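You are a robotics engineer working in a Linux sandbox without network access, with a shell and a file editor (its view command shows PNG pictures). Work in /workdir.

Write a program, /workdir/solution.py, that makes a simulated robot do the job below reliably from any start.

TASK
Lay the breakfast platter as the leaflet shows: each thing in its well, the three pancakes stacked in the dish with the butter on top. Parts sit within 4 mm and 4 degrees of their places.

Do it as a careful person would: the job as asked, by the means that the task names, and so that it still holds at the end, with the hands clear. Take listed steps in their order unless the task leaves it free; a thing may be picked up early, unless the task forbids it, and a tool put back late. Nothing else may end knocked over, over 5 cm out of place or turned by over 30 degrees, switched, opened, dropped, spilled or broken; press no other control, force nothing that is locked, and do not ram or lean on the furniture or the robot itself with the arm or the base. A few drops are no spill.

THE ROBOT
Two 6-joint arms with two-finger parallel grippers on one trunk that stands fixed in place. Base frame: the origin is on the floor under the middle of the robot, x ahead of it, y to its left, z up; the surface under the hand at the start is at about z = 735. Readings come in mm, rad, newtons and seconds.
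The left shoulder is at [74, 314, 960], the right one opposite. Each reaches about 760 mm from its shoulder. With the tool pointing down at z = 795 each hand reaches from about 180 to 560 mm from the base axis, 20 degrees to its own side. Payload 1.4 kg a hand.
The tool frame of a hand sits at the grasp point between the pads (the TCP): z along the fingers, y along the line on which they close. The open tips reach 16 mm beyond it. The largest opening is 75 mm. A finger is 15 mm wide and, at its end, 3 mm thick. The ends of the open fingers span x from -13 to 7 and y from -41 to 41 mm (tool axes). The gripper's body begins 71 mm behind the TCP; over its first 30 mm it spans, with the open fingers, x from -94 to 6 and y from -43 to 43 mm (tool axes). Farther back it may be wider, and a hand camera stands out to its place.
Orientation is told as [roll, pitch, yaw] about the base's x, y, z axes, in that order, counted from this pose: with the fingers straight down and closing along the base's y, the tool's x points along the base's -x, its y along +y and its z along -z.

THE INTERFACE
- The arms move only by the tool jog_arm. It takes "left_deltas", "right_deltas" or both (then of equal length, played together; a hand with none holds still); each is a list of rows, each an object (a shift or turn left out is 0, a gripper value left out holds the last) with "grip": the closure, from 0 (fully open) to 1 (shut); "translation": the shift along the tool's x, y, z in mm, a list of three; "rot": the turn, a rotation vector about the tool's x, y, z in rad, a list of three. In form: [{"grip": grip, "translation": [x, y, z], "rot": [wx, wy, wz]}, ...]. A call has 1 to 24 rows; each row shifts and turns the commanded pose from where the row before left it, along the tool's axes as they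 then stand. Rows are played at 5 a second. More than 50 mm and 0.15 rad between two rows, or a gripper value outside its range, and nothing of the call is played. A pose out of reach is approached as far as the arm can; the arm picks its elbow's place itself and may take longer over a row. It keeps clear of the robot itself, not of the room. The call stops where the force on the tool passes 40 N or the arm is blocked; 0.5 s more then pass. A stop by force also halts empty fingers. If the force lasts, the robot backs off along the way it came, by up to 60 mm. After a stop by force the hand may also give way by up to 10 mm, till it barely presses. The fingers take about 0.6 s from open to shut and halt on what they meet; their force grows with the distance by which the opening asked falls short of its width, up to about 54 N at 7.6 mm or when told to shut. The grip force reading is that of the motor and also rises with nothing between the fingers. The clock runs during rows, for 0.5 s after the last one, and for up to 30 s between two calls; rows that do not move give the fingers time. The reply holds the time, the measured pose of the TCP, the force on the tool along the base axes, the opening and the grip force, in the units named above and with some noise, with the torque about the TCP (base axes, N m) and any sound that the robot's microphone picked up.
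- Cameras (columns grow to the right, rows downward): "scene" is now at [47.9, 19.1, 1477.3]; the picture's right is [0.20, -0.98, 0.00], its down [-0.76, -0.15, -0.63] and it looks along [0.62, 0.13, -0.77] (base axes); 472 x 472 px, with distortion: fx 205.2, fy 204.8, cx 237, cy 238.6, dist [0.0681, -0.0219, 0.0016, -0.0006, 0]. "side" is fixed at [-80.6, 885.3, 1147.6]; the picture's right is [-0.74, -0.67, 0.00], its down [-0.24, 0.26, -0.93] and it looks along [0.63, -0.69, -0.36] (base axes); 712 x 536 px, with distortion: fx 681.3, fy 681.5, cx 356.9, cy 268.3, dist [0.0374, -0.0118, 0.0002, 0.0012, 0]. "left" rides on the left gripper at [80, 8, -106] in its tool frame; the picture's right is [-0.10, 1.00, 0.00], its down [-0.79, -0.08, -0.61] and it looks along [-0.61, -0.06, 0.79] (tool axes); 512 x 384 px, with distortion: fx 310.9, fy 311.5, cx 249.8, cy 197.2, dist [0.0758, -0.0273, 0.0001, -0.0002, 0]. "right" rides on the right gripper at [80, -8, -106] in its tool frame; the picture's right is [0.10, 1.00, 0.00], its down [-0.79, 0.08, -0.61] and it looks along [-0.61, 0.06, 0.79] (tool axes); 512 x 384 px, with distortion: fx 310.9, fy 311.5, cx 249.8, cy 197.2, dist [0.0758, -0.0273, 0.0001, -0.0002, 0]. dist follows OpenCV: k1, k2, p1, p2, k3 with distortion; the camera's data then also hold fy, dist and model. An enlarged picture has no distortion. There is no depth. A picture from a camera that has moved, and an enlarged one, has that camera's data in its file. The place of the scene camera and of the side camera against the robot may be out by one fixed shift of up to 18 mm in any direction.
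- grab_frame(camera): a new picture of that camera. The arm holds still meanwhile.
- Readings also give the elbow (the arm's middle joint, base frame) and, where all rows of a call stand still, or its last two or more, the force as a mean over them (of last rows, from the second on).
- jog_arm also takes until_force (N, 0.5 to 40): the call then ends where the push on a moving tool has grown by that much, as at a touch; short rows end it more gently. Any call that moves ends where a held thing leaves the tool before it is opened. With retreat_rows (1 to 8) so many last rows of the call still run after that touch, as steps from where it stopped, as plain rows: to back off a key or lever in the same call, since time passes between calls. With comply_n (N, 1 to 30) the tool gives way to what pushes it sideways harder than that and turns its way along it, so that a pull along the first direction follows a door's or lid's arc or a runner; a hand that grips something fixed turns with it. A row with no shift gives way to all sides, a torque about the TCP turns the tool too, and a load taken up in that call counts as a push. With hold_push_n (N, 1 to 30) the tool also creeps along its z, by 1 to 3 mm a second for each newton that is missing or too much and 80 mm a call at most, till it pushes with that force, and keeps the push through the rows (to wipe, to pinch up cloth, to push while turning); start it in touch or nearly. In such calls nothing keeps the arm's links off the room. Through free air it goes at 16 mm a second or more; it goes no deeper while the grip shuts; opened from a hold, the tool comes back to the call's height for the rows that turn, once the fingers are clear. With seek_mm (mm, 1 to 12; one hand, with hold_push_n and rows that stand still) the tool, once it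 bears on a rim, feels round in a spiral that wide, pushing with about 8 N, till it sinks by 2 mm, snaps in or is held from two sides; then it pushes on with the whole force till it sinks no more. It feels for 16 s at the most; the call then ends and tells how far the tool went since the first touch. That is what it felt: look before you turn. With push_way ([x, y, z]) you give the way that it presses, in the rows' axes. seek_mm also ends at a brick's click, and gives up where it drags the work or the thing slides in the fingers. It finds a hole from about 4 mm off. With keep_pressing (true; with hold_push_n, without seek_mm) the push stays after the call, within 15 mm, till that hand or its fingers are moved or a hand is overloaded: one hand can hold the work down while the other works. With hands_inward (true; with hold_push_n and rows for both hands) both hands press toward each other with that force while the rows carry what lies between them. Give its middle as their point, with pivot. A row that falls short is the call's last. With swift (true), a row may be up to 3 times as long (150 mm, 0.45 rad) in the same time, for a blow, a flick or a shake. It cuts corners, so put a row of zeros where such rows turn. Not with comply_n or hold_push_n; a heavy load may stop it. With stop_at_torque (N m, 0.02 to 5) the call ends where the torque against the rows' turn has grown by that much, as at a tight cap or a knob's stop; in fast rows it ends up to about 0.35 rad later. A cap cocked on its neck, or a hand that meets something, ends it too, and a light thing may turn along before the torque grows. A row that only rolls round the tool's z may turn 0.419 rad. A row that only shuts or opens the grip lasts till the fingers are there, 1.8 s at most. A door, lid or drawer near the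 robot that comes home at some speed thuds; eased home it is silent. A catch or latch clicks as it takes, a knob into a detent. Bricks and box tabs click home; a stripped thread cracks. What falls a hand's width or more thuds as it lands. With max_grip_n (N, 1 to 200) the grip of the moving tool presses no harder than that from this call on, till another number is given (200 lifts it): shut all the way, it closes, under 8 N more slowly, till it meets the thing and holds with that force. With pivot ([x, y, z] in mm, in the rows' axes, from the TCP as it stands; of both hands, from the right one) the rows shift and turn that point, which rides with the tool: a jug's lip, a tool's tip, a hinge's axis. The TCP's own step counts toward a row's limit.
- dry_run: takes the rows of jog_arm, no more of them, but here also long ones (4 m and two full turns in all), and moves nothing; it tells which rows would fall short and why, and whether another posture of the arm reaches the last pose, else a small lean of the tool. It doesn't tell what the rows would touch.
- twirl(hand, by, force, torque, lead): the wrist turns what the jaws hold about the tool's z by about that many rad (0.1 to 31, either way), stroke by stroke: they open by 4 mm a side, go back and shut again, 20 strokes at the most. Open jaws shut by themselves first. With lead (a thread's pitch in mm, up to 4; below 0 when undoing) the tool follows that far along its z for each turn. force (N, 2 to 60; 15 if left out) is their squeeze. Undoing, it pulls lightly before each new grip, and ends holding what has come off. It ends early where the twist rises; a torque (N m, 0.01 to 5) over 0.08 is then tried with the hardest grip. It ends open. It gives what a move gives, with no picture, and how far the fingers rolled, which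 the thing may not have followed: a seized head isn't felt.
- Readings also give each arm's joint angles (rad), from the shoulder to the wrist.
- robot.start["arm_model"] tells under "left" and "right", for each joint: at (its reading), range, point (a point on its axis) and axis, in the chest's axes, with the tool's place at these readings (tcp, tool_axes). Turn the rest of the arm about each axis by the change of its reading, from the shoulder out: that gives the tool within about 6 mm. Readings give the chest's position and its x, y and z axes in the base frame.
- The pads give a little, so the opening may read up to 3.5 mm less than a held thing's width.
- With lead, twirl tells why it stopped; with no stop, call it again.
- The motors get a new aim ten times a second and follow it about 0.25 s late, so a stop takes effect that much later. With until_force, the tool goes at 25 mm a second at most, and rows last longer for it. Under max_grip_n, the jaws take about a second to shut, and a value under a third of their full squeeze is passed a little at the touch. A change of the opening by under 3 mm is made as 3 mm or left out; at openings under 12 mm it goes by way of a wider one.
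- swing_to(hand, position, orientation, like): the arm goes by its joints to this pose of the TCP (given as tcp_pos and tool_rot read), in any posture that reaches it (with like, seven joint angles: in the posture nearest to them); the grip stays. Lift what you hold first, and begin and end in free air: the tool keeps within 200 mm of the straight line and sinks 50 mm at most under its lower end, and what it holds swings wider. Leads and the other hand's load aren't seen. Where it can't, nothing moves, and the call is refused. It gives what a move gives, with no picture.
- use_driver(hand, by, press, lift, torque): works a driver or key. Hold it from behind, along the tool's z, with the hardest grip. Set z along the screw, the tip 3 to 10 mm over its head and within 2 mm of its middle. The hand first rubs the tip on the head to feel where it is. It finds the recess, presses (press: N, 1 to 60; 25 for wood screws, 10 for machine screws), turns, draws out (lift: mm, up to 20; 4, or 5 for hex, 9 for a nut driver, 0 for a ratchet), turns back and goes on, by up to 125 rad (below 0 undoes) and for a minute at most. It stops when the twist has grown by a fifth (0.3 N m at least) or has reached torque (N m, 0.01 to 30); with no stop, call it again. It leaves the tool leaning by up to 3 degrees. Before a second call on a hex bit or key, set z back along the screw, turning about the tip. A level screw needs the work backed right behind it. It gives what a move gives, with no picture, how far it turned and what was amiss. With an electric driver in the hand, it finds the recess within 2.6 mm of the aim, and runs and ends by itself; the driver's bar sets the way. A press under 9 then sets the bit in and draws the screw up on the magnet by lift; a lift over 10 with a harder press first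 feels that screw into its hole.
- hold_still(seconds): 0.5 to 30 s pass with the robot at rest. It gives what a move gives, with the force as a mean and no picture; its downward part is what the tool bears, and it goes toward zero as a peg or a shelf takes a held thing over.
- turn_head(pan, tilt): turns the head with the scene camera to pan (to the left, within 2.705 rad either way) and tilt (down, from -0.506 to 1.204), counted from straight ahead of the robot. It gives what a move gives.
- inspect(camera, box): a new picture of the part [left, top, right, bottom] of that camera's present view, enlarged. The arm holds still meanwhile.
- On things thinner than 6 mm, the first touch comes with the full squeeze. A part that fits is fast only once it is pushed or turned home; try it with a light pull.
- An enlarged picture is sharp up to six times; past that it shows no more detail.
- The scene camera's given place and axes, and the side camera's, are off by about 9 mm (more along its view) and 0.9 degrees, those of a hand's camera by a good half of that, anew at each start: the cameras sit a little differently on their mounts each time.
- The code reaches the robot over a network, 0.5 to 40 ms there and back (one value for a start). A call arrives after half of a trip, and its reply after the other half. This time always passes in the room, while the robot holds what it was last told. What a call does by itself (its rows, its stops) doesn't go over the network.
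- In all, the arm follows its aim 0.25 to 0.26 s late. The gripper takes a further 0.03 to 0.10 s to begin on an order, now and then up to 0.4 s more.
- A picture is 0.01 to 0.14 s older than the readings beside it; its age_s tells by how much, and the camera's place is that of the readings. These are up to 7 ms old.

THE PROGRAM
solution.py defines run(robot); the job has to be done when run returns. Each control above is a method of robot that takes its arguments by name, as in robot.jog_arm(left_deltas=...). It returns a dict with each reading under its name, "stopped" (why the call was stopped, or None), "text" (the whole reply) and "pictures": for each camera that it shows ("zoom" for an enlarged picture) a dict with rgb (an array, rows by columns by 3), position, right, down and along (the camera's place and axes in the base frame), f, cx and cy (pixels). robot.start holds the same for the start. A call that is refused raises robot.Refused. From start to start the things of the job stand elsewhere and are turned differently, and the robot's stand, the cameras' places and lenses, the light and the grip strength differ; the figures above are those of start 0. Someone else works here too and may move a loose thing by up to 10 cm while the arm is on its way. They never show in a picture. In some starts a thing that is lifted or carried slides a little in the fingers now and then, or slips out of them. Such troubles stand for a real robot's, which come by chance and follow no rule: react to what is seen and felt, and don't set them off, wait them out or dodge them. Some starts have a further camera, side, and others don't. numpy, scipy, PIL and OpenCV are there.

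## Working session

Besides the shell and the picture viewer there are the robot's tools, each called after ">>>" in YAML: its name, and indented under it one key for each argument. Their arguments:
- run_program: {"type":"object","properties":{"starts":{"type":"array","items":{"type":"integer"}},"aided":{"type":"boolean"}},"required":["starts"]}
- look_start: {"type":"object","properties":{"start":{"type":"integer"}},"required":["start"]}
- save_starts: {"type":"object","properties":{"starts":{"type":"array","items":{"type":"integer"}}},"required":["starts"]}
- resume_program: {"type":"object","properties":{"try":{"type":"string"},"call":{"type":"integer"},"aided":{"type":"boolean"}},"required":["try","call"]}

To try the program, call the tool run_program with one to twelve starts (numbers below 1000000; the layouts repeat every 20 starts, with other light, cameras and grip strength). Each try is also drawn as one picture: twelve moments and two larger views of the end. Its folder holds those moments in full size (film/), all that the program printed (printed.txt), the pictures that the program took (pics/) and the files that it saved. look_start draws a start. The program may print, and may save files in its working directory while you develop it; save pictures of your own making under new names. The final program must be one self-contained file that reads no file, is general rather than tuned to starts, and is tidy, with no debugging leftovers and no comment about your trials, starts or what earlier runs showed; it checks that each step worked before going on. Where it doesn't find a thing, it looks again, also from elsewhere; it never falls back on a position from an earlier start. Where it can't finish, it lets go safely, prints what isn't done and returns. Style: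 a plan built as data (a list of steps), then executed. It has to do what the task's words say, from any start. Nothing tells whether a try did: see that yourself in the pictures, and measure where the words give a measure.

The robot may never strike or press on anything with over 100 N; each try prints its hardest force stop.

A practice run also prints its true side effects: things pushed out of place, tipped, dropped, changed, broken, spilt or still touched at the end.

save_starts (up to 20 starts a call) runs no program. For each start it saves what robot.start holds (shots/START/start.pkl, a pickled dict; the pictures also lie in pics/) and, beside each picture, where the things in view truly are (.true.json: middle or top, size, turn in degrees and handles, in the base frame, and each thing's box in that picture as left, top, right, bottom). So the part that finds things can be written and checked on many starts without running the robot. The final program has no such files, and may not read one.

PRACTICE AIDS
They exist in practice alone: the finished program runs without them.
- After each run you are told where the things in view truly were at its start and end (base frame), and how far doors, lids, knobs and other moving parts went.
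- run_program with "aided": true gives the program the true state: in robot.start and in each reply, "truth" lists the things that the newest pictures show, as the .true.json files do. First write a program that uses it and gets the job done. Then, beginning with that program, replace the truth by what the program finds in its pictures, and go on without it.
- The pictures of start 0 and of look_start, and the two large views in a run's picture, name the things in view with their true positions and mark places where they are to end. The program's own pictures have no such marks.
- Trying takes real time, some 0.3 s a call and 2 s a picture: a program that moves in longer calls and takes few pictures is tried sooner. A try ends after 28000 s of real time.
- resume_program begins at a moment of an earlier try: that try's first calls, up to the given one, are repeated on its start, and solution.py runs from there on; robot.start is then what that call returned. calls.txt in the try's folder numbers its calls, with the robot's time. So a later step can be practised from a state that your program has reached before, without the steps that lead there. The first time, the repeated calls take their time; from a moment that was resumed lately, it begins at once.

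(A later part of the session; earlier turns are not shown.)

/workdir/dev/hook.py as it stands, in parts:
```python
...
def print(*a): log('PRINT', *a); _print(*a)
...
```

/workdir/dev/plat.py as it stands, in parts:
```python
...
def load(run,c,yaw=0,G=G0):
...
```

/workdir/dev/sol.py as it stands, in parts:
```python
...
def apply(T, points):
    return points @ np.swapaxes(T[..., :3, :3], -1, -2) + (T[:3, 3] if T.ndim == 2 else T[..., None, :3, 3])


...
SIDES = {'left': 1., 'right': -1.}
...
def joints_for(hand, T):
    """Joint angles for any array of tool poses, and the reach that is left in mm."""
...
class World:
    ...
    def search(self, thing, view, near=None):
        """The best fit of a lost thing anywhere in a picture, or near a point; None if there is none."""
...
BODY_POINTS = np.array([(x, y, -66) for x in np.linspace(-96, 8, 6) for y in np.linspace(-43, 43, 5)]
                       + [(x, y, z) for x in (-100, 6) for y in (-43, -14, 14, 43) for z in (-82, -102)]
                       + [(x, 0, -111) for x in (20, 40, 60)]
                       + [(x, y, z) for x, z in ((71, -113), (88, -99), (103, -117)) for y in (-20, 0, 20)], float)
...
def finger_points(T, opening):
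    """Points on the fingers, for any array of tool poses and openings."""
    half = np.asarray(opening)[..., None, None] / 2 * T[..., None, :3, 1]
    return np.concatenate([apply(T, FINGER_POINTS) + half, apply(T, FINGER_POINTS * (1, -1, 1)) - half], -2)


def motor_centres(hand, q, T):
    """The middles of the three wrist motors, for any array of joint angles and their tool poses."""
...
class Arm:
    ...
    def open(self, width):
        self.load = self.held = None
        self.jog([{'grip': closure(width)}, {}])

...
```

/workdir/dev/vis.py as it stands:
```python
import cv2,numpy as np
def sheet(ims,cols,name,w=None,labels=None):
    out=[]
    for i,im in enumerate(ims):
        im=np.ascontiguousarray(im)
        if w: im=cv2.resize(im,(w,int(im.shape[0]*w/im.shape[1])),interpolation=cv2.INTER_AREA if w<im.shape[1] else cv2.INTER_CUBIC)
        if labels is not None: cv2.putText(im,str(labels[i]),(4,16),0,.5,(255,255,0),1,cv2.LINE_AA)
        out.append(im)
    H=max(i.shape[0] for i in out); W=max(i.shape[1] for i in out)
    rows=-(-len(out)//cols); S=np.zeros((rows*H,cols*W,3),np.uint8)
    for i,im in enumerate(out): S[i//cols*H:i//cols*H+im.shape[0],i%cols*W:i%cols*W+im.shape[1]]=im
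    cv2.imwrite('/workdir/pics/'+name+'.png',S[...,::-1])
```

```bash
cd /workdir && cat > dev/fitbody.py <<'E'
import sys; sys.path.insert(0,'/workdir/dev')
from load import *
import re
D=[]
for s in (1,2):
    for h,T,t in pickle.load(open(f'/workdir/runs/018_start{s}/exp.pkl','rb'))['dry']:
        m=re.search(r'short by ([\d.]+) mm and ([\d.]+) rad',t); row=re.search(r'short: row ([\d, ]+)',t)
        D.append((h,T,float(m.group(1)) if m else 0,float(m.group(2)) if m else 0,bool(m),row.group(1).strip() if row else ''))
hand=[d[0] for d in D]; T=np.array([d[1] for d in D]); bad=np.array([d[4] for d in D]); short=np.array([d[2] for d in D])
sg=np.array([SIDES[h] for h in hand]); Q=np.array([joints_for(h,t)[0] for h,t in zip(hand,T)])
M=np.array([motor_centres(h,q,t) for h,q,t in zip(hand,Q,T)])
def slab(p,c=(27,0,835),h=(128,440,30)): return np.linalg.norm(np.maximum(np.abs(p-c)-h,0),axis=-1)
def col(p):
    r=np.hypot(p[...,0]-60,np.abs(p[...,1])-300); return np.hypot(r,np.maximum(np.abs(p[...,2]-930)-65,0))
if __name__=='__main__':
    import collections; print(collections.Counter(d[5] for d in D))
    parts={'cam':apply(T,BODY_POINTS[46:]),'body':apply(T,BODY_POINTS[:46]),'fing':finger_points(T,np.full(len(T),75.)),'mot':M}
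    F={}
    for n,p in parts.items(): F[n+'_slab']=slab(p).min(1); F[n+'_col']=col(p).min(1)
    for n,f in F.items():
        ok=np.sort(f[~bad]); print(n,'smallest among ok',ok[[0,2,5,10,30]].round(0))
    thr={n:np.sort(f[~bad])[3] for n,f in F.items()}
    left=bad.copy()
    for n,f in F.items(): print(n,'explains',(bad&(f<thr[n])).sum()); left&=~(f<thr[n])
    print('unexplained',left.sum(),'of',bad.sum())
    names=list(F)
    print(names)
    for k in np.flatnonzero(left)[:40]: print(hand[k][0],T[k,:3,3].round(),short[k],D[k][3],np.array([F[n][k] for n in names]).round())
E
python dev/fitbody.py
```

```text
Counter({'': 2080, '5': 320})
cam_slab smallest among ok [0. 0. 1. 1. 3.]
cam_col smallest among ok [45. 46. 55. 59. 74.]
body_slab smallest among ok [ 0.  1.  5.  8. 13.]
body_col smallest among ok [ 58.  68.  84.  91. 102.]
fing_slab smallest among ok [1. 1. 2. 3. 6.]
fing_col smallest among ok [61. 66. 70. 76. 89.]
mot_slab smallest among ok [30. 36. 40. 48. 58.]
mot_col smallest among ok [109. 121. 128. 136. 147.]
cam_slab explains 1
cam_col explains 2
body_slab explains 17
body_col explains 3
fing_slab explains 37
fing_col explains 11
mot_slab explains 42
mot_col explains 8
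unexplained 218 of 320
['cam_slab', 'cam_col', 'body_slab', 'body_col', 'fing_slab', 'fing_col', 'mot_slab', 'mot_col']
r [ 266. -403.  750.] 6.0 0.0 [126. 237.  18. 186.   5. 171. 100. 224.]
r [ 315. -129.  767.] 8.0 0.0 [ 18. 191.  86. 225. 107. 242. 101. 203.]
l [180. 232. 773.] 8.0 0.0 [ 38. 109.  23. 123.   2. 109. 129. 221.]
l [188. -16. 786.] 6.0 0.0 [ 50. 272.  25. 287.   4. 271. 133. 326.]
r [193.   8. 753.] 3.0 0.0 [  2. 244.  17. 291.   4. 275. 108. 328.]
r [ 217. -195.  758.] 6.0 0.0 [ 35. 183.  22. 139.   4. 130.  89. 176.]
r [ 216. -445.  765.] 6.0 0.0 [ 51. 216.  14. 173.   2. 157. 101. 213.]
l [204. 397. 751.] 3.0 0.0 [  2.  96.  18. 177.   2. 174. 106. 250.]
l [313. 112. 780.] 3.0 0.0 [  8. 200.  98. 242. 115. 250. 133. 245.]
l [210.  48. 761.] 6.0 0.0 [ 45. 258.  23. 200.   4. 211.  92. 204.]
r [ 205. -532.  756.] 31.0 0.0 [  8. 148.  34. 200.  59. 228.  59. 159.]
l [222. 355. 777.] 5.0 0.0 [ 59. 158.  24. 121.   7. 110.  84. 175.]
r [235.  15. 761.] 5.0 0.0 [ 74. 258.  25. 241.   8. 239. 103. 294.]
l [250. 188. 780.] 3.0 0.0 [  7. 236.  30. 178.  22. 160. 107. 228.]
l [226. 405. 762.] 8.0 0.0 [ 65. 163.  20. 161.   3. 146.  86. 230.]
l [275. 449. 763.] 46.0 0.0 [  8. 138.  41. 184.  65. 214.  66. 134.]
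r [ 235. -412.  778.] 5.0 0.0 [ 89. 184.  25. 161.   7. 147. 111. 213.]
l [236. 305. 764.] 10.0 0.0 [ 10. 156.   5. 115.   5. 117.  61. 151.]
l [217. 167. 761.] 10.0 0.0 [ 36. 140.  20. 186.   2. 175.  86. 264.]
l [274. 384. 767.] 29.0 0.0 [  2. 101.  42. 162.  48. 187.  94. 132.]
r [ 214. -330.  816.] 3.0 0.0 [  9.  58.  17.  98.   9. 104. 127. 129.]
l [187. 167. 787.] 5.0 0.0 [ 57. 164.  37. 154.   8. 137. 149. 248.]
r [181.   0. 752.] 6.0 0.0 [ 23. 296.  23. 265.   7. 260. 128. 299.]
r [ 216. -446.  758.] 8.0 0.0 [ 52. 219.  16. 174.   2. 158.  99. 213.]
r [ 245. -304.  766.] 3.0 0.0 [ 73. 160.  28. 134.  17. 126.  49. 195.]
l [294. 114. 755.] 30.0 0.0 [ 17. 211.  65. 220.  88. 234.  75. 210.]
r [262. -34. 770.] 38.0 0.0 [  4. 252.  22. 290.  28. 272.  70. 272.]
l [223. 423. 790.] 5.0 0.0 [ 71. 161.  24. 176.   6. 161. 117. 262.]
l [246. 379. 776.] 5.0 0.0 [ 89. 198.  22. 122.   8. 116.  95. 164.]
r [ 255. -148.  753.] 5.0 0.0 [ 98. 214.  20. 212.  11. 197.  87. 279.]
r [280.  26. 835.] 13.0 0.0 [122. 311.   5. 211.   3. 239.  91. 195.]
r [249. -17. 780.] 3.0 0.0 [ 96. 271.  25. 251.  11. 260. 109. 283.]
l [237. 282. 767.] 5.0 0.0 [ 88. 196.  25. 134.   8. 117. 114. 182.]
l [179.  -1. 788.] 8.0 0.0 [ 41. 262.  16. 281.   2. 263. 126. 334.]
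l [307. 272. 774.] 3.0 0.0 [  6. 111.  94. 189. 104. 205. 141. 184.]
l [226. 451. 789.] 8.0 0.0 [ 77. 206.  20. 120.   4. 123.  87. 155.]
l [258. 321. 768.] 11.0 0.0 [103. 198.  13. 128.   3. 121.  92. 169.]
r [ 270. -508.  782.] 3.0 0.0 [  8. 150.  60. 229.  79. 251. 113. 193.]
l [223. 302. 784.] 6.0 0.0 [  5. 129.  20. 114.   4. 101. 116. 166.]
r [ 229. -178.  808.] 3.0 0.0 [ 36. 134.  26. 136.   8. 135. 125. 159.]
```

```bash
cd /workdir && wc -l dev/src/*.py && cat dev/build.sh && cat dev/src/a_geometry.py dev/src/b_shapes.py
```

```text
   103 dev/src/a_geometry.py
    71 dev/src/b_shapes.py
    68 dev/src/c_parts.py
   180 dev/src/d_vision.py
    91 dev/src/e_platter.py
   115 dev/src/f_kinematics.py
   401 dev/src/g_world.py
    97 dev/src/h_hand.py
   207 dev/src/i_planner.py
   151 dev/src/j_arm.py
    38 dev/src/k_plan.py
   448 dev/src/l_job.py
  1970 total
#!/bin/bash
# usage: build.sh [extra.py]  -> dev/sol.py (library) and solution.py
cd /workdir/dev; cat src/*.py > sol.py; cat sol.py "$@" > ../solution.py
"""Lay the breakfast platter as its leaflet shows.

The platter serves as a calibration target for the head camera and for both arms. Each thing is
found by its colour, measured by fitting its outline, carried (by way of a resting place where one
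grasp cannot do it), set down, and measured again. Lengths are in mm, angles in rad.
"""
from dataclasses import dataclass, field, replace

import cv2
import numpy as np
from scipy.spatial.transform import Rotation

# ---------------------------------------------------------------- geometry

UP = np.array([0., 0., 1.])
DOWN = np.diag([-1., 1., -1.])      # tool axes with the fingers pointing down
DEG = np.pi / 180


class Trouble(Exception):
    """A step did not go as planned; the scene has to be looked at again."""


def turn(vector):
    return cv2.Rodrigues(np.array(vector, float))[0]


def rot_x(a):
    c, s = np.cos(a), np.sin(a)
    return np.array([[1, 0, 0], [0, c, -s], [0, s, c]])


def rot_y(a):
    c, s = np.cos(a), np.sin(a)
    return np.array([[c, 0, s], [0, 1, 0], [-s, 0, c]])


def rot_z(a):
    c, s = np.cos(a), np.sin(a)
    return np.array([[c, -s, 0], [s, c, 0], [0, 0, 1]])


def turn_of(R):
    return Rotation.from_matrix(R[..., :3, :3]).as_rotvec()


def pose(R=np.eye(3), p=(0, 0, 0)):
    T = np.eye(4)
    T[:3, :3], T[:3, 3] = R, p
    return T


def inverse(T):
    return pose(T[:3, :3].T, -T[:3, :3].T @ T[:3, 3])


def apply(T, points):
    return points @ np.swapaxes(T[..., :3, :3], -1, -2) + (T[:3, 3] if T.ndim == 2 else T[..., None, :3, 3])


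def shifted(T, by):
    T = T.copy()
    T[..., :3, 3] += by
    return T


def twisted(T, x, about):
    """T moved by x[:3] and turned by x[3:] about a point, along the world's axes."""
    R = turn(x[3:])
    return pose(R, about - R @ about + x[:3]) @ T


def twist_between(A, B, about):
    """The x for which twisted(A, x, about) is B."""
    D = B @ inverse(A)
    return np.r_[apply(D, about) - about, turn_of(D)]


def unit(v):
    return v / (np.linalg.norm(v, axis=-1, keepdims=True) + 1e-12)


def aligning(a, b):
    """The smallest rotation that takes direction a to direction b."""
    axis = np.cross(a, b)
    return turn(unit(axis + (1e-9, 0, 0)) * np.arctan2(np.linalg.norm(axis), np.dot(a, b)))


def angle_between(A, B):
    return np.arccos(np.clip(((A[..., :3, :3] * B[..., :3, :3]).sum((-1, -2)) - 1) / 2, -1, 1))


def heading(T):
    return np.arctan2(T[1, 0], T[0, 0])


def wrap(a, period=2 * np.pi):
    return (a + period / 2) % period - period / 2


def around(n):
    return np.arange(n) * 2 * np.pi / n


# ---------------------------------------------------------------- shapes of the things

def lathe(profile, sides=40):
    """Rings and their colours for a turned part; profile rows are (radius, z, colour up to the next row)."""
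    a = around(sides)
    return ([np.c_[r * np.cos(a), r * np.sin(a), z + 0 * a] for r, z, _ in profile], [row[2] for row in profile])


def bar(x0, x1, width, z0, z1, colour, bevel=0., y=0.):
    """Rings for a bar along x with rounded edges."""
    a = np.repeat(around(4), 3) + np.tile([0, np.pi / 4, np.pi / 2], 4)
    corner = np.sign(np.repeat(np.c_[np.cos(around(4) + .8), np.sin(around(4) + .8)], 3, 0))
    half, bevel = np.array([width, z1 - z0]) / 2, max(bevel, .05)

    def ring(x, radius, scale=1):
        return np.c_[x + 0 * a, (corner * (half - bevel) + radius * np.c_[np.cos(a), np.sin(a)]) * scale + (y, (z0 + z1) / 2)]
    rings = [ring(x0, 0, 0), ring(x0, .01), ring(x0 + .3 * bevel, .7 * bevel), ring(x0 + bevel, bevel),
             ring(x1 - bevel, bevel), ring(x1 - .3 * bevel, .7 * bevel), ring(x1, .01), ring(x1, 0, 0)]
    return rings, [colour] * 8


def ellipsoid(centre, radii, colour):
    rings, colours = lathe([(np.sin(a), -np.cos(a), colour) for a in np.linspace(0, np.pi, 9)], 20)
    return [ring * radii + centre for ring in rings], colours


def tube(path, radius, colour):
    """Rings for a round rod along a path of (x, z) points."""
    path = np.insert(np.array(path, float), 1, 0, axis=1)
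    normals = np.cross((0, 1, 0), unit(np.gradient(path, axis=0)))
    a = around(8)[:, None]
    return [p + radius * (np.cos(a) * n + np.sin(a) * (0, 1, 0)) for p, n in zip(path, normals)], [colour] * len(path)


class Shape:
    """A coloured triangle mesh with its origin half way up, and the edges that show in a picture."""

    def __init__(self, *parts, creases=()):
        vertices, faces, colours = [], [], []
        for rings, ring_colours in parts:
            n, first = len(rings[0]), len(vertices)
            vertices += list(np.vstack(rings))
            for i, colour in enumerate(ring_colours[:-1]):
                for j in range(n):
                    a, b = first + i * n + j, first + i * n + (j + 1) % n
                    faces += [(a, b, b + n), (a, b + n, a + n)]
                    colours += [colour] * 2
        V = np.array(vertices)
        self.height = np.ptp(V[:, 2])
        self.vertices = V = V - UP * (V[:, 2].min() + self.height / 2)
        self.radius = np.linalg.norm(V, axis=1).max()
        faces = np.array(faces)
        normals = np.cross(V[faces[:, 1]] - V[faces[:, 0]], V[faces[:, 2]] - V[faces[:, 0]])
        area = np.linalg.norm(normals, axis=1) / 2
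        real = area > 1e-7
        self.faces, self.normals, self.colours, area = faces[real], unit(normals[real]), np.array(colours)[real], area[real]
        sides = {}
        for f, face in enumerate(self.faces.tolist()):
            for k in range(3):
                sides.setdefault(tuple(sorted((face[k], face[k - 1]))), []).append(f)
        table = np.array([edge + tuple(pair) for edge, pair in sides.items() if len(pair) == 2])
        self.edges, self.beside = table[:, :2], table[:, 2:]
        ring_of = self.edges // len(parts[0][0][0])
        self.creased = (ring_of[:, 0] == ring_of[:, 1]) & np.isin(ring_of[:, 0], creases)
        count = int(min(area.sum(), 40000))
        picked = np.searchsorted(np.cumsum(area), (np.arange(count) + .5) * area.sum() / count)
        rng = np.random.default_rng(0)
        self.point_face = picked = rng.permutation(picked)
        self.points = np.einsum('nk,nkd->nd', rng.dirichlet((1, 1, 1), count), V[self.faces[picked]])
```

```bash
cd /workdir && cat dev/src/c_parts.py dev/src/d_vision.py
```

```text
PROFILES = {
    'dish': [(0, 0, 'blue'), (54, 0, 'blue'), (54, 4.2, 'blue'), (64, 7.8, 'blue'), (66.1, 26, 'blue'), (64.8, 27, 'blue'), (62.5, 26, 'blue'), (60.6, 9.9, 'blue'), (0, 9.9, '')],
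    'pancake': [(0, 0, 'crust'), (25.1, 0, 'crumb'), (27.6, 2.8, 'crumb'), (28.2, 7, 'crumb'), (28, 17, 'crumb'), (26.9, 21.5, 'crumb'), (25.6, 24, 'crust'), (0, 24, '')],
    'egg cup': [(0, 0, 'white'), (20, 0, 'white'), (20, 4.4, 'white'), (10.6, 10, 'white'), (10, 15.6, 'white'), (17.1, 25, 'white'), (21.1, 36.8, 'white'), (20, 38, 'white'), (17.8, 38, 'white'), (14, 26.5, 'white'), (0, 22, '')],
    'egg': [(21 * np.sin(a) * (1 + .21 * np.cos(a) - .03 * np.cos(a) ** 3), 27.1 * (1 - np.cos(a)), 'shell') for a in np.linspace(0, np.pi, 19)],
    'cup': [(0, 0, 'blue'), (23.8, 0, 'blue'), (24, 4, 'blue'), (27.8, 9.9, 'blue'), (29.5, 57.8, 'blue'), (28.4, 58.8, 'blue'), (26.9, 57.8, 'blue'), (25, 9, 'blue'), (0, 9, '')],
    'cruet': [(0, 0, 'amber'), (20, 0, 'amber'), (20.9, 1, 'amber'), (20.8, 43.7, 'amber'), (17.9, 53, 'amber'), (13.7, 57.7, 'amber'), (8.7, 62.1, 'amber'), (8.8, 75.8, 'amber'), (9.9, 78, 'amber'), (7.1, 78, 'cork'), (8.6, 90, 'cork'), (0, 90, '')],
    'pot': [(0, 0, 'white'), (22, 0, 'white'), (23, 1.4, 'white'), (22.9, 39.9, 'white'), (19.4, 39.7, 'white'), (19.5, 29.8, 'jam'), (0, 29.8, '')],
    'lid': [(0, 0, 'white'), (17.7, 0, 'white'), (18, 6, 'white'), (24, 6, 'white'), (24.1, 8.8, 'white'), (5.4, 13.5, 'red'), (6.9, 19.6, 'red'), (7.4, 24.3, 'red'), (4.2, 27, 'red'), (0, 27, '')],
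    'napkin': [(0, 0, 'red'), (15.3, 0, 'red'), (15.3, 55.4, 'band'), (16.3, 55.7, 'band'), (16.3, 74.3, 'band'), (15.3, 74.6, 'red'), (15.3, 130, 'red'), (0, 130, '')],
    'ring': [(0, 0, 'green'), (15, 0, 'green'), (18, 14, 'green'), (15.5, 14, 'green'), (13, 3, 'green'), (0, 3, '')],
}
CREASES = {'dish': (4, 6, 7), 'pancake': (1, 6), 'egg cup': (8, 9), 'cup': (4, 6), 'pot': (3, 4, 5), 'napkin': (3, 4), 'cruet': (9,), 'ring': (3,)}
EXTRA = {'cup': [tube([(29, 48.7), (38, 48.8), (44.1, 46.1), (45.9, 39.1), (45, 29.2), (41.7, 23.9), (35.9, 22), (28, 19.9)], 2.9, 'blue')]}
def make(name, profile=None):
    return Shape(lathe(profile or PROFILES[name]), *EXTRA.get(name, ()), creases=CREASES.get(name, ()))
SHAPES = {name: make(name) for name in PROFILES}
SHAPES['bare cup'] = Shape(lathe(PROFILES['cup']), creases=CREASES['cup'])
SHAPES['butter'] = Shape(bar(-11.1, 11.1, 22.2, 0, 15.2, 'butter', 1.5))
HANDLE = bar(-75.5, 8, 19.2, 0, 15.8, 'handle', 3.3), bar(8, 32, 4.9, 6.4, 9.4, 'steel')
SHAPES['fork'] = Shape(*HANDLE, bar(32, 44.2, 19, 6.4, 9.4, 'steel'), *[bar(44.2, 76, 2, 6.4, 9.4, 'steel', y=y) for y in (-8.2, -2.7, 2.7, 8.2)])
SHAPES['spoon'] = Shape(*HANDLE, ellipsoid((53.1, 0, 9), (23.1, 14.1, 4.8), 'steel'))

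# Lightness, pinkness and yellowness against those of the platter's wood, and how much each varies.
COLOURS = {
    'wood': ((-.05, 0, -.01), (.3, .035, .08)), 'green': ((.19, -.16, -.35), (.35, .035, .05)),
    'amber': ((-.45, .01, .26), (.3, .08, .2)), 'band': ((.2, .01, -.35), (.25, .04, .05)),
    'blue': ((-.25, -.04, -.7), (.6, .06, .12)), 'butter': ((.28, -.15, -.09), (.3, .045, .1)),
    'cork': ((.14, -.045, -.1), (.3, .035, .07)), 'crumb': ((.1, -.08, -.13), (.28, .05, .1)),
    'crust': ((-.09, .07, .155), (.2, .05, .09)), 'handle': ((-.47, .09, -.22), (.25, .04, .07)),
    'jam': ((-.85, .6, -.11), (.35, .22, .13)), 'red': ((-.32, .41, -.13), (.28, .14, .13)),
    'shell': ((0, .015, .015), (.28, .03, .08)), 'steel': ((.2, .02, -.455), (.45, .035, .07)),
    'white': ((.28, .02, -.45), (.3, .035, .06)),
}


def tilts(*rings):
    """Rotations that lean the z axis; each ring is (degrees, number of directions)."""
    return [turn(deg * DEG * np.array([np.cos(a), np.sin(a), 0])) for deg, n in rings for a in around(n)]


def spun(rotations, n, period=2 * np.pi):
    return [rot_z(a) @ R for a in np.arange(n) * period / n for R in rotations]


STANDING, TOPPLED = tilts((0, 1), (20, 6)), tilts((45, 8), (70, 12), (95, 14), (120, 10), (155, 6), (180, 1))
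FLAT = [np.eye(3)]
ROLLED = [rot_x(a) for a in around(4)[1:]]
# Turns about a thing's own axes that change its outline little, and the faces that it can rest on.
LOOKALIKES = {'egg': tilts((40, 6), (80, 8), (130, 6), (180, 1)), 'butter': tilts((18, 6))}
BOXES = ('butter', 'fork', 'spoon')
# For each kind: the colour that it is sought by, its likely attitudes, and the less likely ones.
LOOKS = {
    'dish': ('blue', STANDING, tilts((180, 1), (40, 8))),
    'cup': ('blue', spun(FLAT, 18), spun([R @ rot_z(a) for R in (rot_x(.35), rot_x(np.pi / 2)) for a in around(6)], 10)),
    'napkin': ('red', spun([rot_y(np.pi / 2)], 24, np.pi), spun([rot_y(1.35)], 36) + FLAT),
    'pot': ('jam', STANDING, TOPPLED),
    'lid': ('red', STANDING, TOPPLED),
    'egg cup': ('white', STANDING, TOPPLED),
    'pancake': ('crust', STANDING, tilts((45, 8), (90, 12))),
    'butter': ('butter', spun(FLAT, 6, np.pi / 2), [T @ R for T in tilts((25, 6)) for R in spun(FLAT, 4, np.pi / 2)] + spun([rot_x(np.pi / 2)], 8, np.pi)),
    'spoon': ('handle', spun(FLAT, 48), spun(ROLLED[:1], 48)),
    'fork': ('handle', spun(FLAT, 48), spun(ROLLED[:1], 48)),
    'cruet': ('amber', STANDING + tilts((90, 24)), tilts((45, 10), (75, 18))),
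    'egg': ('shell', tilts((0, 1), (45, 5), (95, 8)), tilts((135, 5), (180, 1))),
}


# ---------------------------------------------------------------- pictures and outline fitting

TONE_AXES = np.array([[.3, .55, .15], [.7, -1.3, .6], [.5, .5, -1]], np.float32).T     # lightness, pinkness, yellowness
CONTRAST = np.array([1, 2, 1.8], np.float32)                                           # their weights in an edge


def sample(image, uv):
    flat = uv.astype(np.float32).reshape(len(uv), -1, 2)
    values = cv2.remap(image, flat[..., 0], flat[..., 1], cv2.INTER_LINEAR, borderMode=cv2.BORDER_REPLICATE)
    return values.reshape(uv.shape[:-1] + image.shape[2:])


class View:
    """A picture with its lens. `told` is the camera's pose as read, `pose` the best estimate of it."""

    def __init__(self, picture, camera):
        self.camera, self.rgb = camera, picture['rgb']
        self.focal = np.array([picture['f'], picture.get('fy', picture['f'])], float)
        self.centre = np.array([picture['cx'], picture['cy']], float)
        self.lens = np.array(picture['dist'], float) if picture.get('dist') is not None else None
        self.size = np.array(self.rgb.shape[1::-1])
        u, _, vt = np.linalg.svd(np.stack([picture['right'], picture['down'], picture['along']], 1))
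        self.told = self.pose = pose(u @ vt, picture['position'])
        self.slack = 1.         # how far the whole view may be off
        self.blockers = []      # triangles that hide what lies behind them
        self.taken = None       # pixels whose edges belong to something else
        log = np.log(cv2.GaussianBlur(self.rgb.astype(np.float32), (0, 0), .7) + 10)
        self.tone = log @ TONE_AXES

    def project(self, points):
        d = (points - self.pose[:3, 3]) @ self.pose[:3, :3]
        x = np.clip(d[..., :2] / np.maximum(d[..., 2:], 1e-3), -3, 3)
        if self.lens is not None:
            k1, k2, p1, p2 = self.lens[:4]
            a, b = x[..., 0], x[..., 1]
            r2 = np.minimum(a * a + b * b, 2.5)
            g = 1 + k1 * r2 + k2 * r2 * r2
            x = np.stack([a * g + 2 * p1 * a * b + p2 * (r2 + 2 * a * a), b * g + p1 * (r2 + 2 * b * b) + 2 * p2 * a * b], -1)
        return x * self.focal + self.centre

    def rays(self, uv):
        x = (np.asarray(uv, float) - self.centre) / self.focal
        if self.lens is not None:
            x = cv2.undistortPoints(x.reshape(-1, 1, 2), np.eye(3), self.lens).reshape(x.shape)
        return np.concatenate([x, np.ones(x.shape[:-1] + (1,))], -1) @ self.pose[:3, :3].T

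    def on_plane(self, uv, z):
        d = self.rays(uv)
        return self.pose[:3, 3] + d * (z - self.pose[2, 3]) / np.minimum(d[..., 2:], -1e-3)

    def mm_per_pixel(self, points):
        return np.maximum((points - self.pose[:3, 3]) @ self.pose[:3, 2], 20) / self.focal[0]

    def contains(self, uv, margin=3):
        return ((uv > margin) & (uv < self.size - 1 - margin)).all(-1)

    def sees(self, points, triangles=(), skin=1.):
        """Which points lie in the picture with no triangle in front of them."""
        eye = self.pose[:3, 3]
        seen = self.contains(self.project(points))
        d = (points - eye).astype(np.float32)
        reach = 1 - skin / np.linalg.norm(d, axis=1, keepdims=True)
        for corners in triangles:
            a, b, c = (corners - eye).astype(np.float32).transpose(1, 0, 2)
            ab, bc, ca = np.cross(a, b), np.cross(b, c), np.cross(c, a)
            volume = (a * bc).sum(1)
            front, todo = volume < 0, np.flatnonzero(seen)
            u, v, w = d[todo] @ ab[front].T, d[todo] @ bc[front].T, d[todo] @ ca[front].T
            seen[todo] = ~((u <= 0) & (v <= 0) & (w <= 0) & ((u + v + w) * reach[todo] < volume[front])).any(1)
        return seen


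def outline(shape, T, view, hiding=(), count=160):
    """Points on the shape's visible edges, their directions, and the share of all that is in sight."""
    eye = apply(inverse(T), view.pose[:3, 3])
    facing = (((eye - shape.vertices[shape.faces[:, 0]]) * shape.normals).sum(1) > 0)[shape.beside]
    chosen = np.flatnonzero((facing[:, 0] != facing[:, 1]) | (shape.creased & facing[:, 0]))
    a, b = shape.vertices[shape.edges[chosen]].transpose(1, 0, 2)
    length = np.linalg.norm(np.cross(b - a, unit(a - eye)), axis=1)
    run = np.cumsum(length)
    at = (np.arange(count) + .5) * run[-1] / count
    k = np.searchsorted(run, at)
    t = (run[k] - at) / length[k]
    points, along = apply(T, b[k] + t[:, None] * (a - b)[k]), unit((b - a)[k]) @ T[:3, :3].T
    inward = unit(np.cross(along, points - view.pose[:3, 3])) * np.where(facing[chosen[k], 0], 1, -1)[:, None]
    own = [apply(T, shape.vertices)[shape.faces]]
    seen = view.sees(points + .1 * inward, own, 2.5) | view.sees(points - .1 * inward, own, 2.5)
    in_picture = view.contains(view.project(points))
    whole = seen.sum() + .8 * (~in_picture).sum()
    seen[seen] = view.sees(points[seen], hiding)
    return points[seen], along[seen], seen.sum() / max(whole, 1)


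def find_edges(view, points, along, reach, darker=None):
    """Search across each model edge for the picture's edge, within about `reach` mm.

    Returns the direction of the search, how far the edge lies that way, and its clearness from 0 to 1.
    With `darker`, only an edge counts that is darker toward that side.
    """
    across = unit(np.cross(along, points - view.pose[:3, 3]))
    if darker is not None:
        across *= -np.sign((across * darker).sum(1, keepdims=True))
    uv = view.project(points)
    step = view.project(points + .1 * across) - uv
    scale = np.linalg.norm(step, axis=1) / .1 + 1e-6
    tangent = unit(view.project(points + .1 * along) - uv)
    span = np.maximum(reach * scale, 1.5)
    pitch = np.maximum(span / 12, .5)
    s = np.arange(-16, 17) * pitch[:, None]
    line = uv[:, None] + s[..., None] * unit(step)[:, None]
    profile = sum(sample(view.tone, line + k * tangent[:, None]) for k in (-1.5, 0, 1.5)) / 3
    change, s = profile[:, 2:] - profile[:, :-2], s[:, 1:-1]
    strength = change[..., 0] if darker is not None else np.linalg.norm(change * CONTRAST, axis=-1)
    peak = np.pad((strength[:, 1:-1] >= strength[:, :-2]) & (strength[:, 1:-1] > strength[:, 2:]), ((0, 0), (1, 1)))
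    merit = peak * np.sqrt(np.maximum(strength, 0)) * np.exp(-.5 * (s / span[:, None]) ** 2)
    i, k = np.arange(len(uv)), np.clip(merit.argmax(1), 1, s.shape[1] - 2)
    a, b, c = strength[i, k - 1], strength[i, k], strength[i, k + 1]
    offset = s[i, k] + pitch * np.clip(.5 * (a - c) / np.minimum(a - 2 * b + c, -1e-6), -1, 1)
    uv = uv + offset[:, None] * unit(step)
    clear = np.clip((b - .012) / .04, 0, 1) * (merit.max(1) > 0) * view.contains(uv)
    if view.taken is not None and darker is None:
        clear *= sample(view.taken, uv) == 0
    return across, offset / scale, clear


@dataclass
class Fit:
    pose: np.ndarray
    information: np.ndarray     # inverse covariance of a twist about the pose's origin
    match: list                 # for each view, the share of the edges in sight that were found
    sight: list                 # for each view, the share of the edges that are in sight
    closeness: float            # 1 if every edge lies exactly on the picture's
    grade: float = 0.           # of a thing: outline and colours together, 0 to 1
    merit: float = 0.           # the same, with credit for closeness


def fit_edges(T, views, edges_of, reaches, prior=None):
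    """Move T until the model's edges lie on those of the pictures.

    edges_of(T, view) gives (points, directions, share in sight, darker side);
    prior(T) gives weighted rows (A, b) of further equations A x = b for the twist x.
    """
    shifts = np.zeros((len(views), 3))
    for reach in reaches:
        about, terms, sight = T[:3, 3], [], []
        for view, shift in zip(views, shifts):
            points, along, share, darker = edges_of(shifted(T, shift), view)
            sight.append(share)
            if len(points) < 6:
                terms.append((np.zeros((1, 6)), np.zeros(1), np.zeros(1), np.ones(1)))
                continue
            across, offset, clear = find_edges(view, points, along, reach, darker)
            J = np.c_[across, np.cross(points - shift - about, across)]
            terms.append((J, offset + across @ shift, clear, view.mm_per_pixel(points)))
        A, b = prior(T) if prior else (np.zeros((0, 6)), np.zeros(0))
        x = np.zeros(6)
        for softness in (1, .5, .3, .3):
            H, g, parts = A.T @ A + np.diag([.003] * 3 + [4.] * 3), A.T @ b, []
            for view, shift, (J, offset, clear, pixel) in zip(views, shifts, terms):
                miss = (offset - J @ x - J[:, :3] @ shift) / (softness * reach + .3 * pixel)
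                weighted = J.T * (clear / (1 + miss ** 2) ** 2 / (.3 + .1 * reach + pixel) ** 2)
                Hv, gv = weighted @ J, weighted @ offset
                K = np.linalg.inv(Hv[:3, :3] + np.eye(3) / view.slack ** 2 * (len(views) > 1 or prior is not None or 1e6))
                H, g = H + Hv - Hv[:, :3] @ K @ Hv[:3], g + gv - Hv[:, :3] @ K @ gv[:3]
                parts.append((K, Hv, gv))
            x = np.linalg.solve(H, g)
            shifts = np.array([K @ (gv[:3] - Hv[:3] @ x) for K, Hv, gv in parts])
        T = twisted(T, x, about)
    misses = [(np.abs(offset - J @ x - J[:, :3] @ shift) / (.45 + .7 * pixel), clear)
              for shift, (J, offset, clear, pixel) in zip(shifts, terms)]
    closeness = np.mean([np.mean(clear / (1 + 16 * miss ** 2)) for miss, clear in misses])
    return Fit(T, H, [np.mean(clear * (miss < 1)) for miss, clear in misses], sight, closeness)


def pull_toward(T, goal, mm, rad):
    """Equations that keep T near a goal."""
    weights = np.repeat([1 / mm, 1 / rad], 3)
    return np.diag(weights), weights * twist_between(T, goal, T[:3, 3])
```

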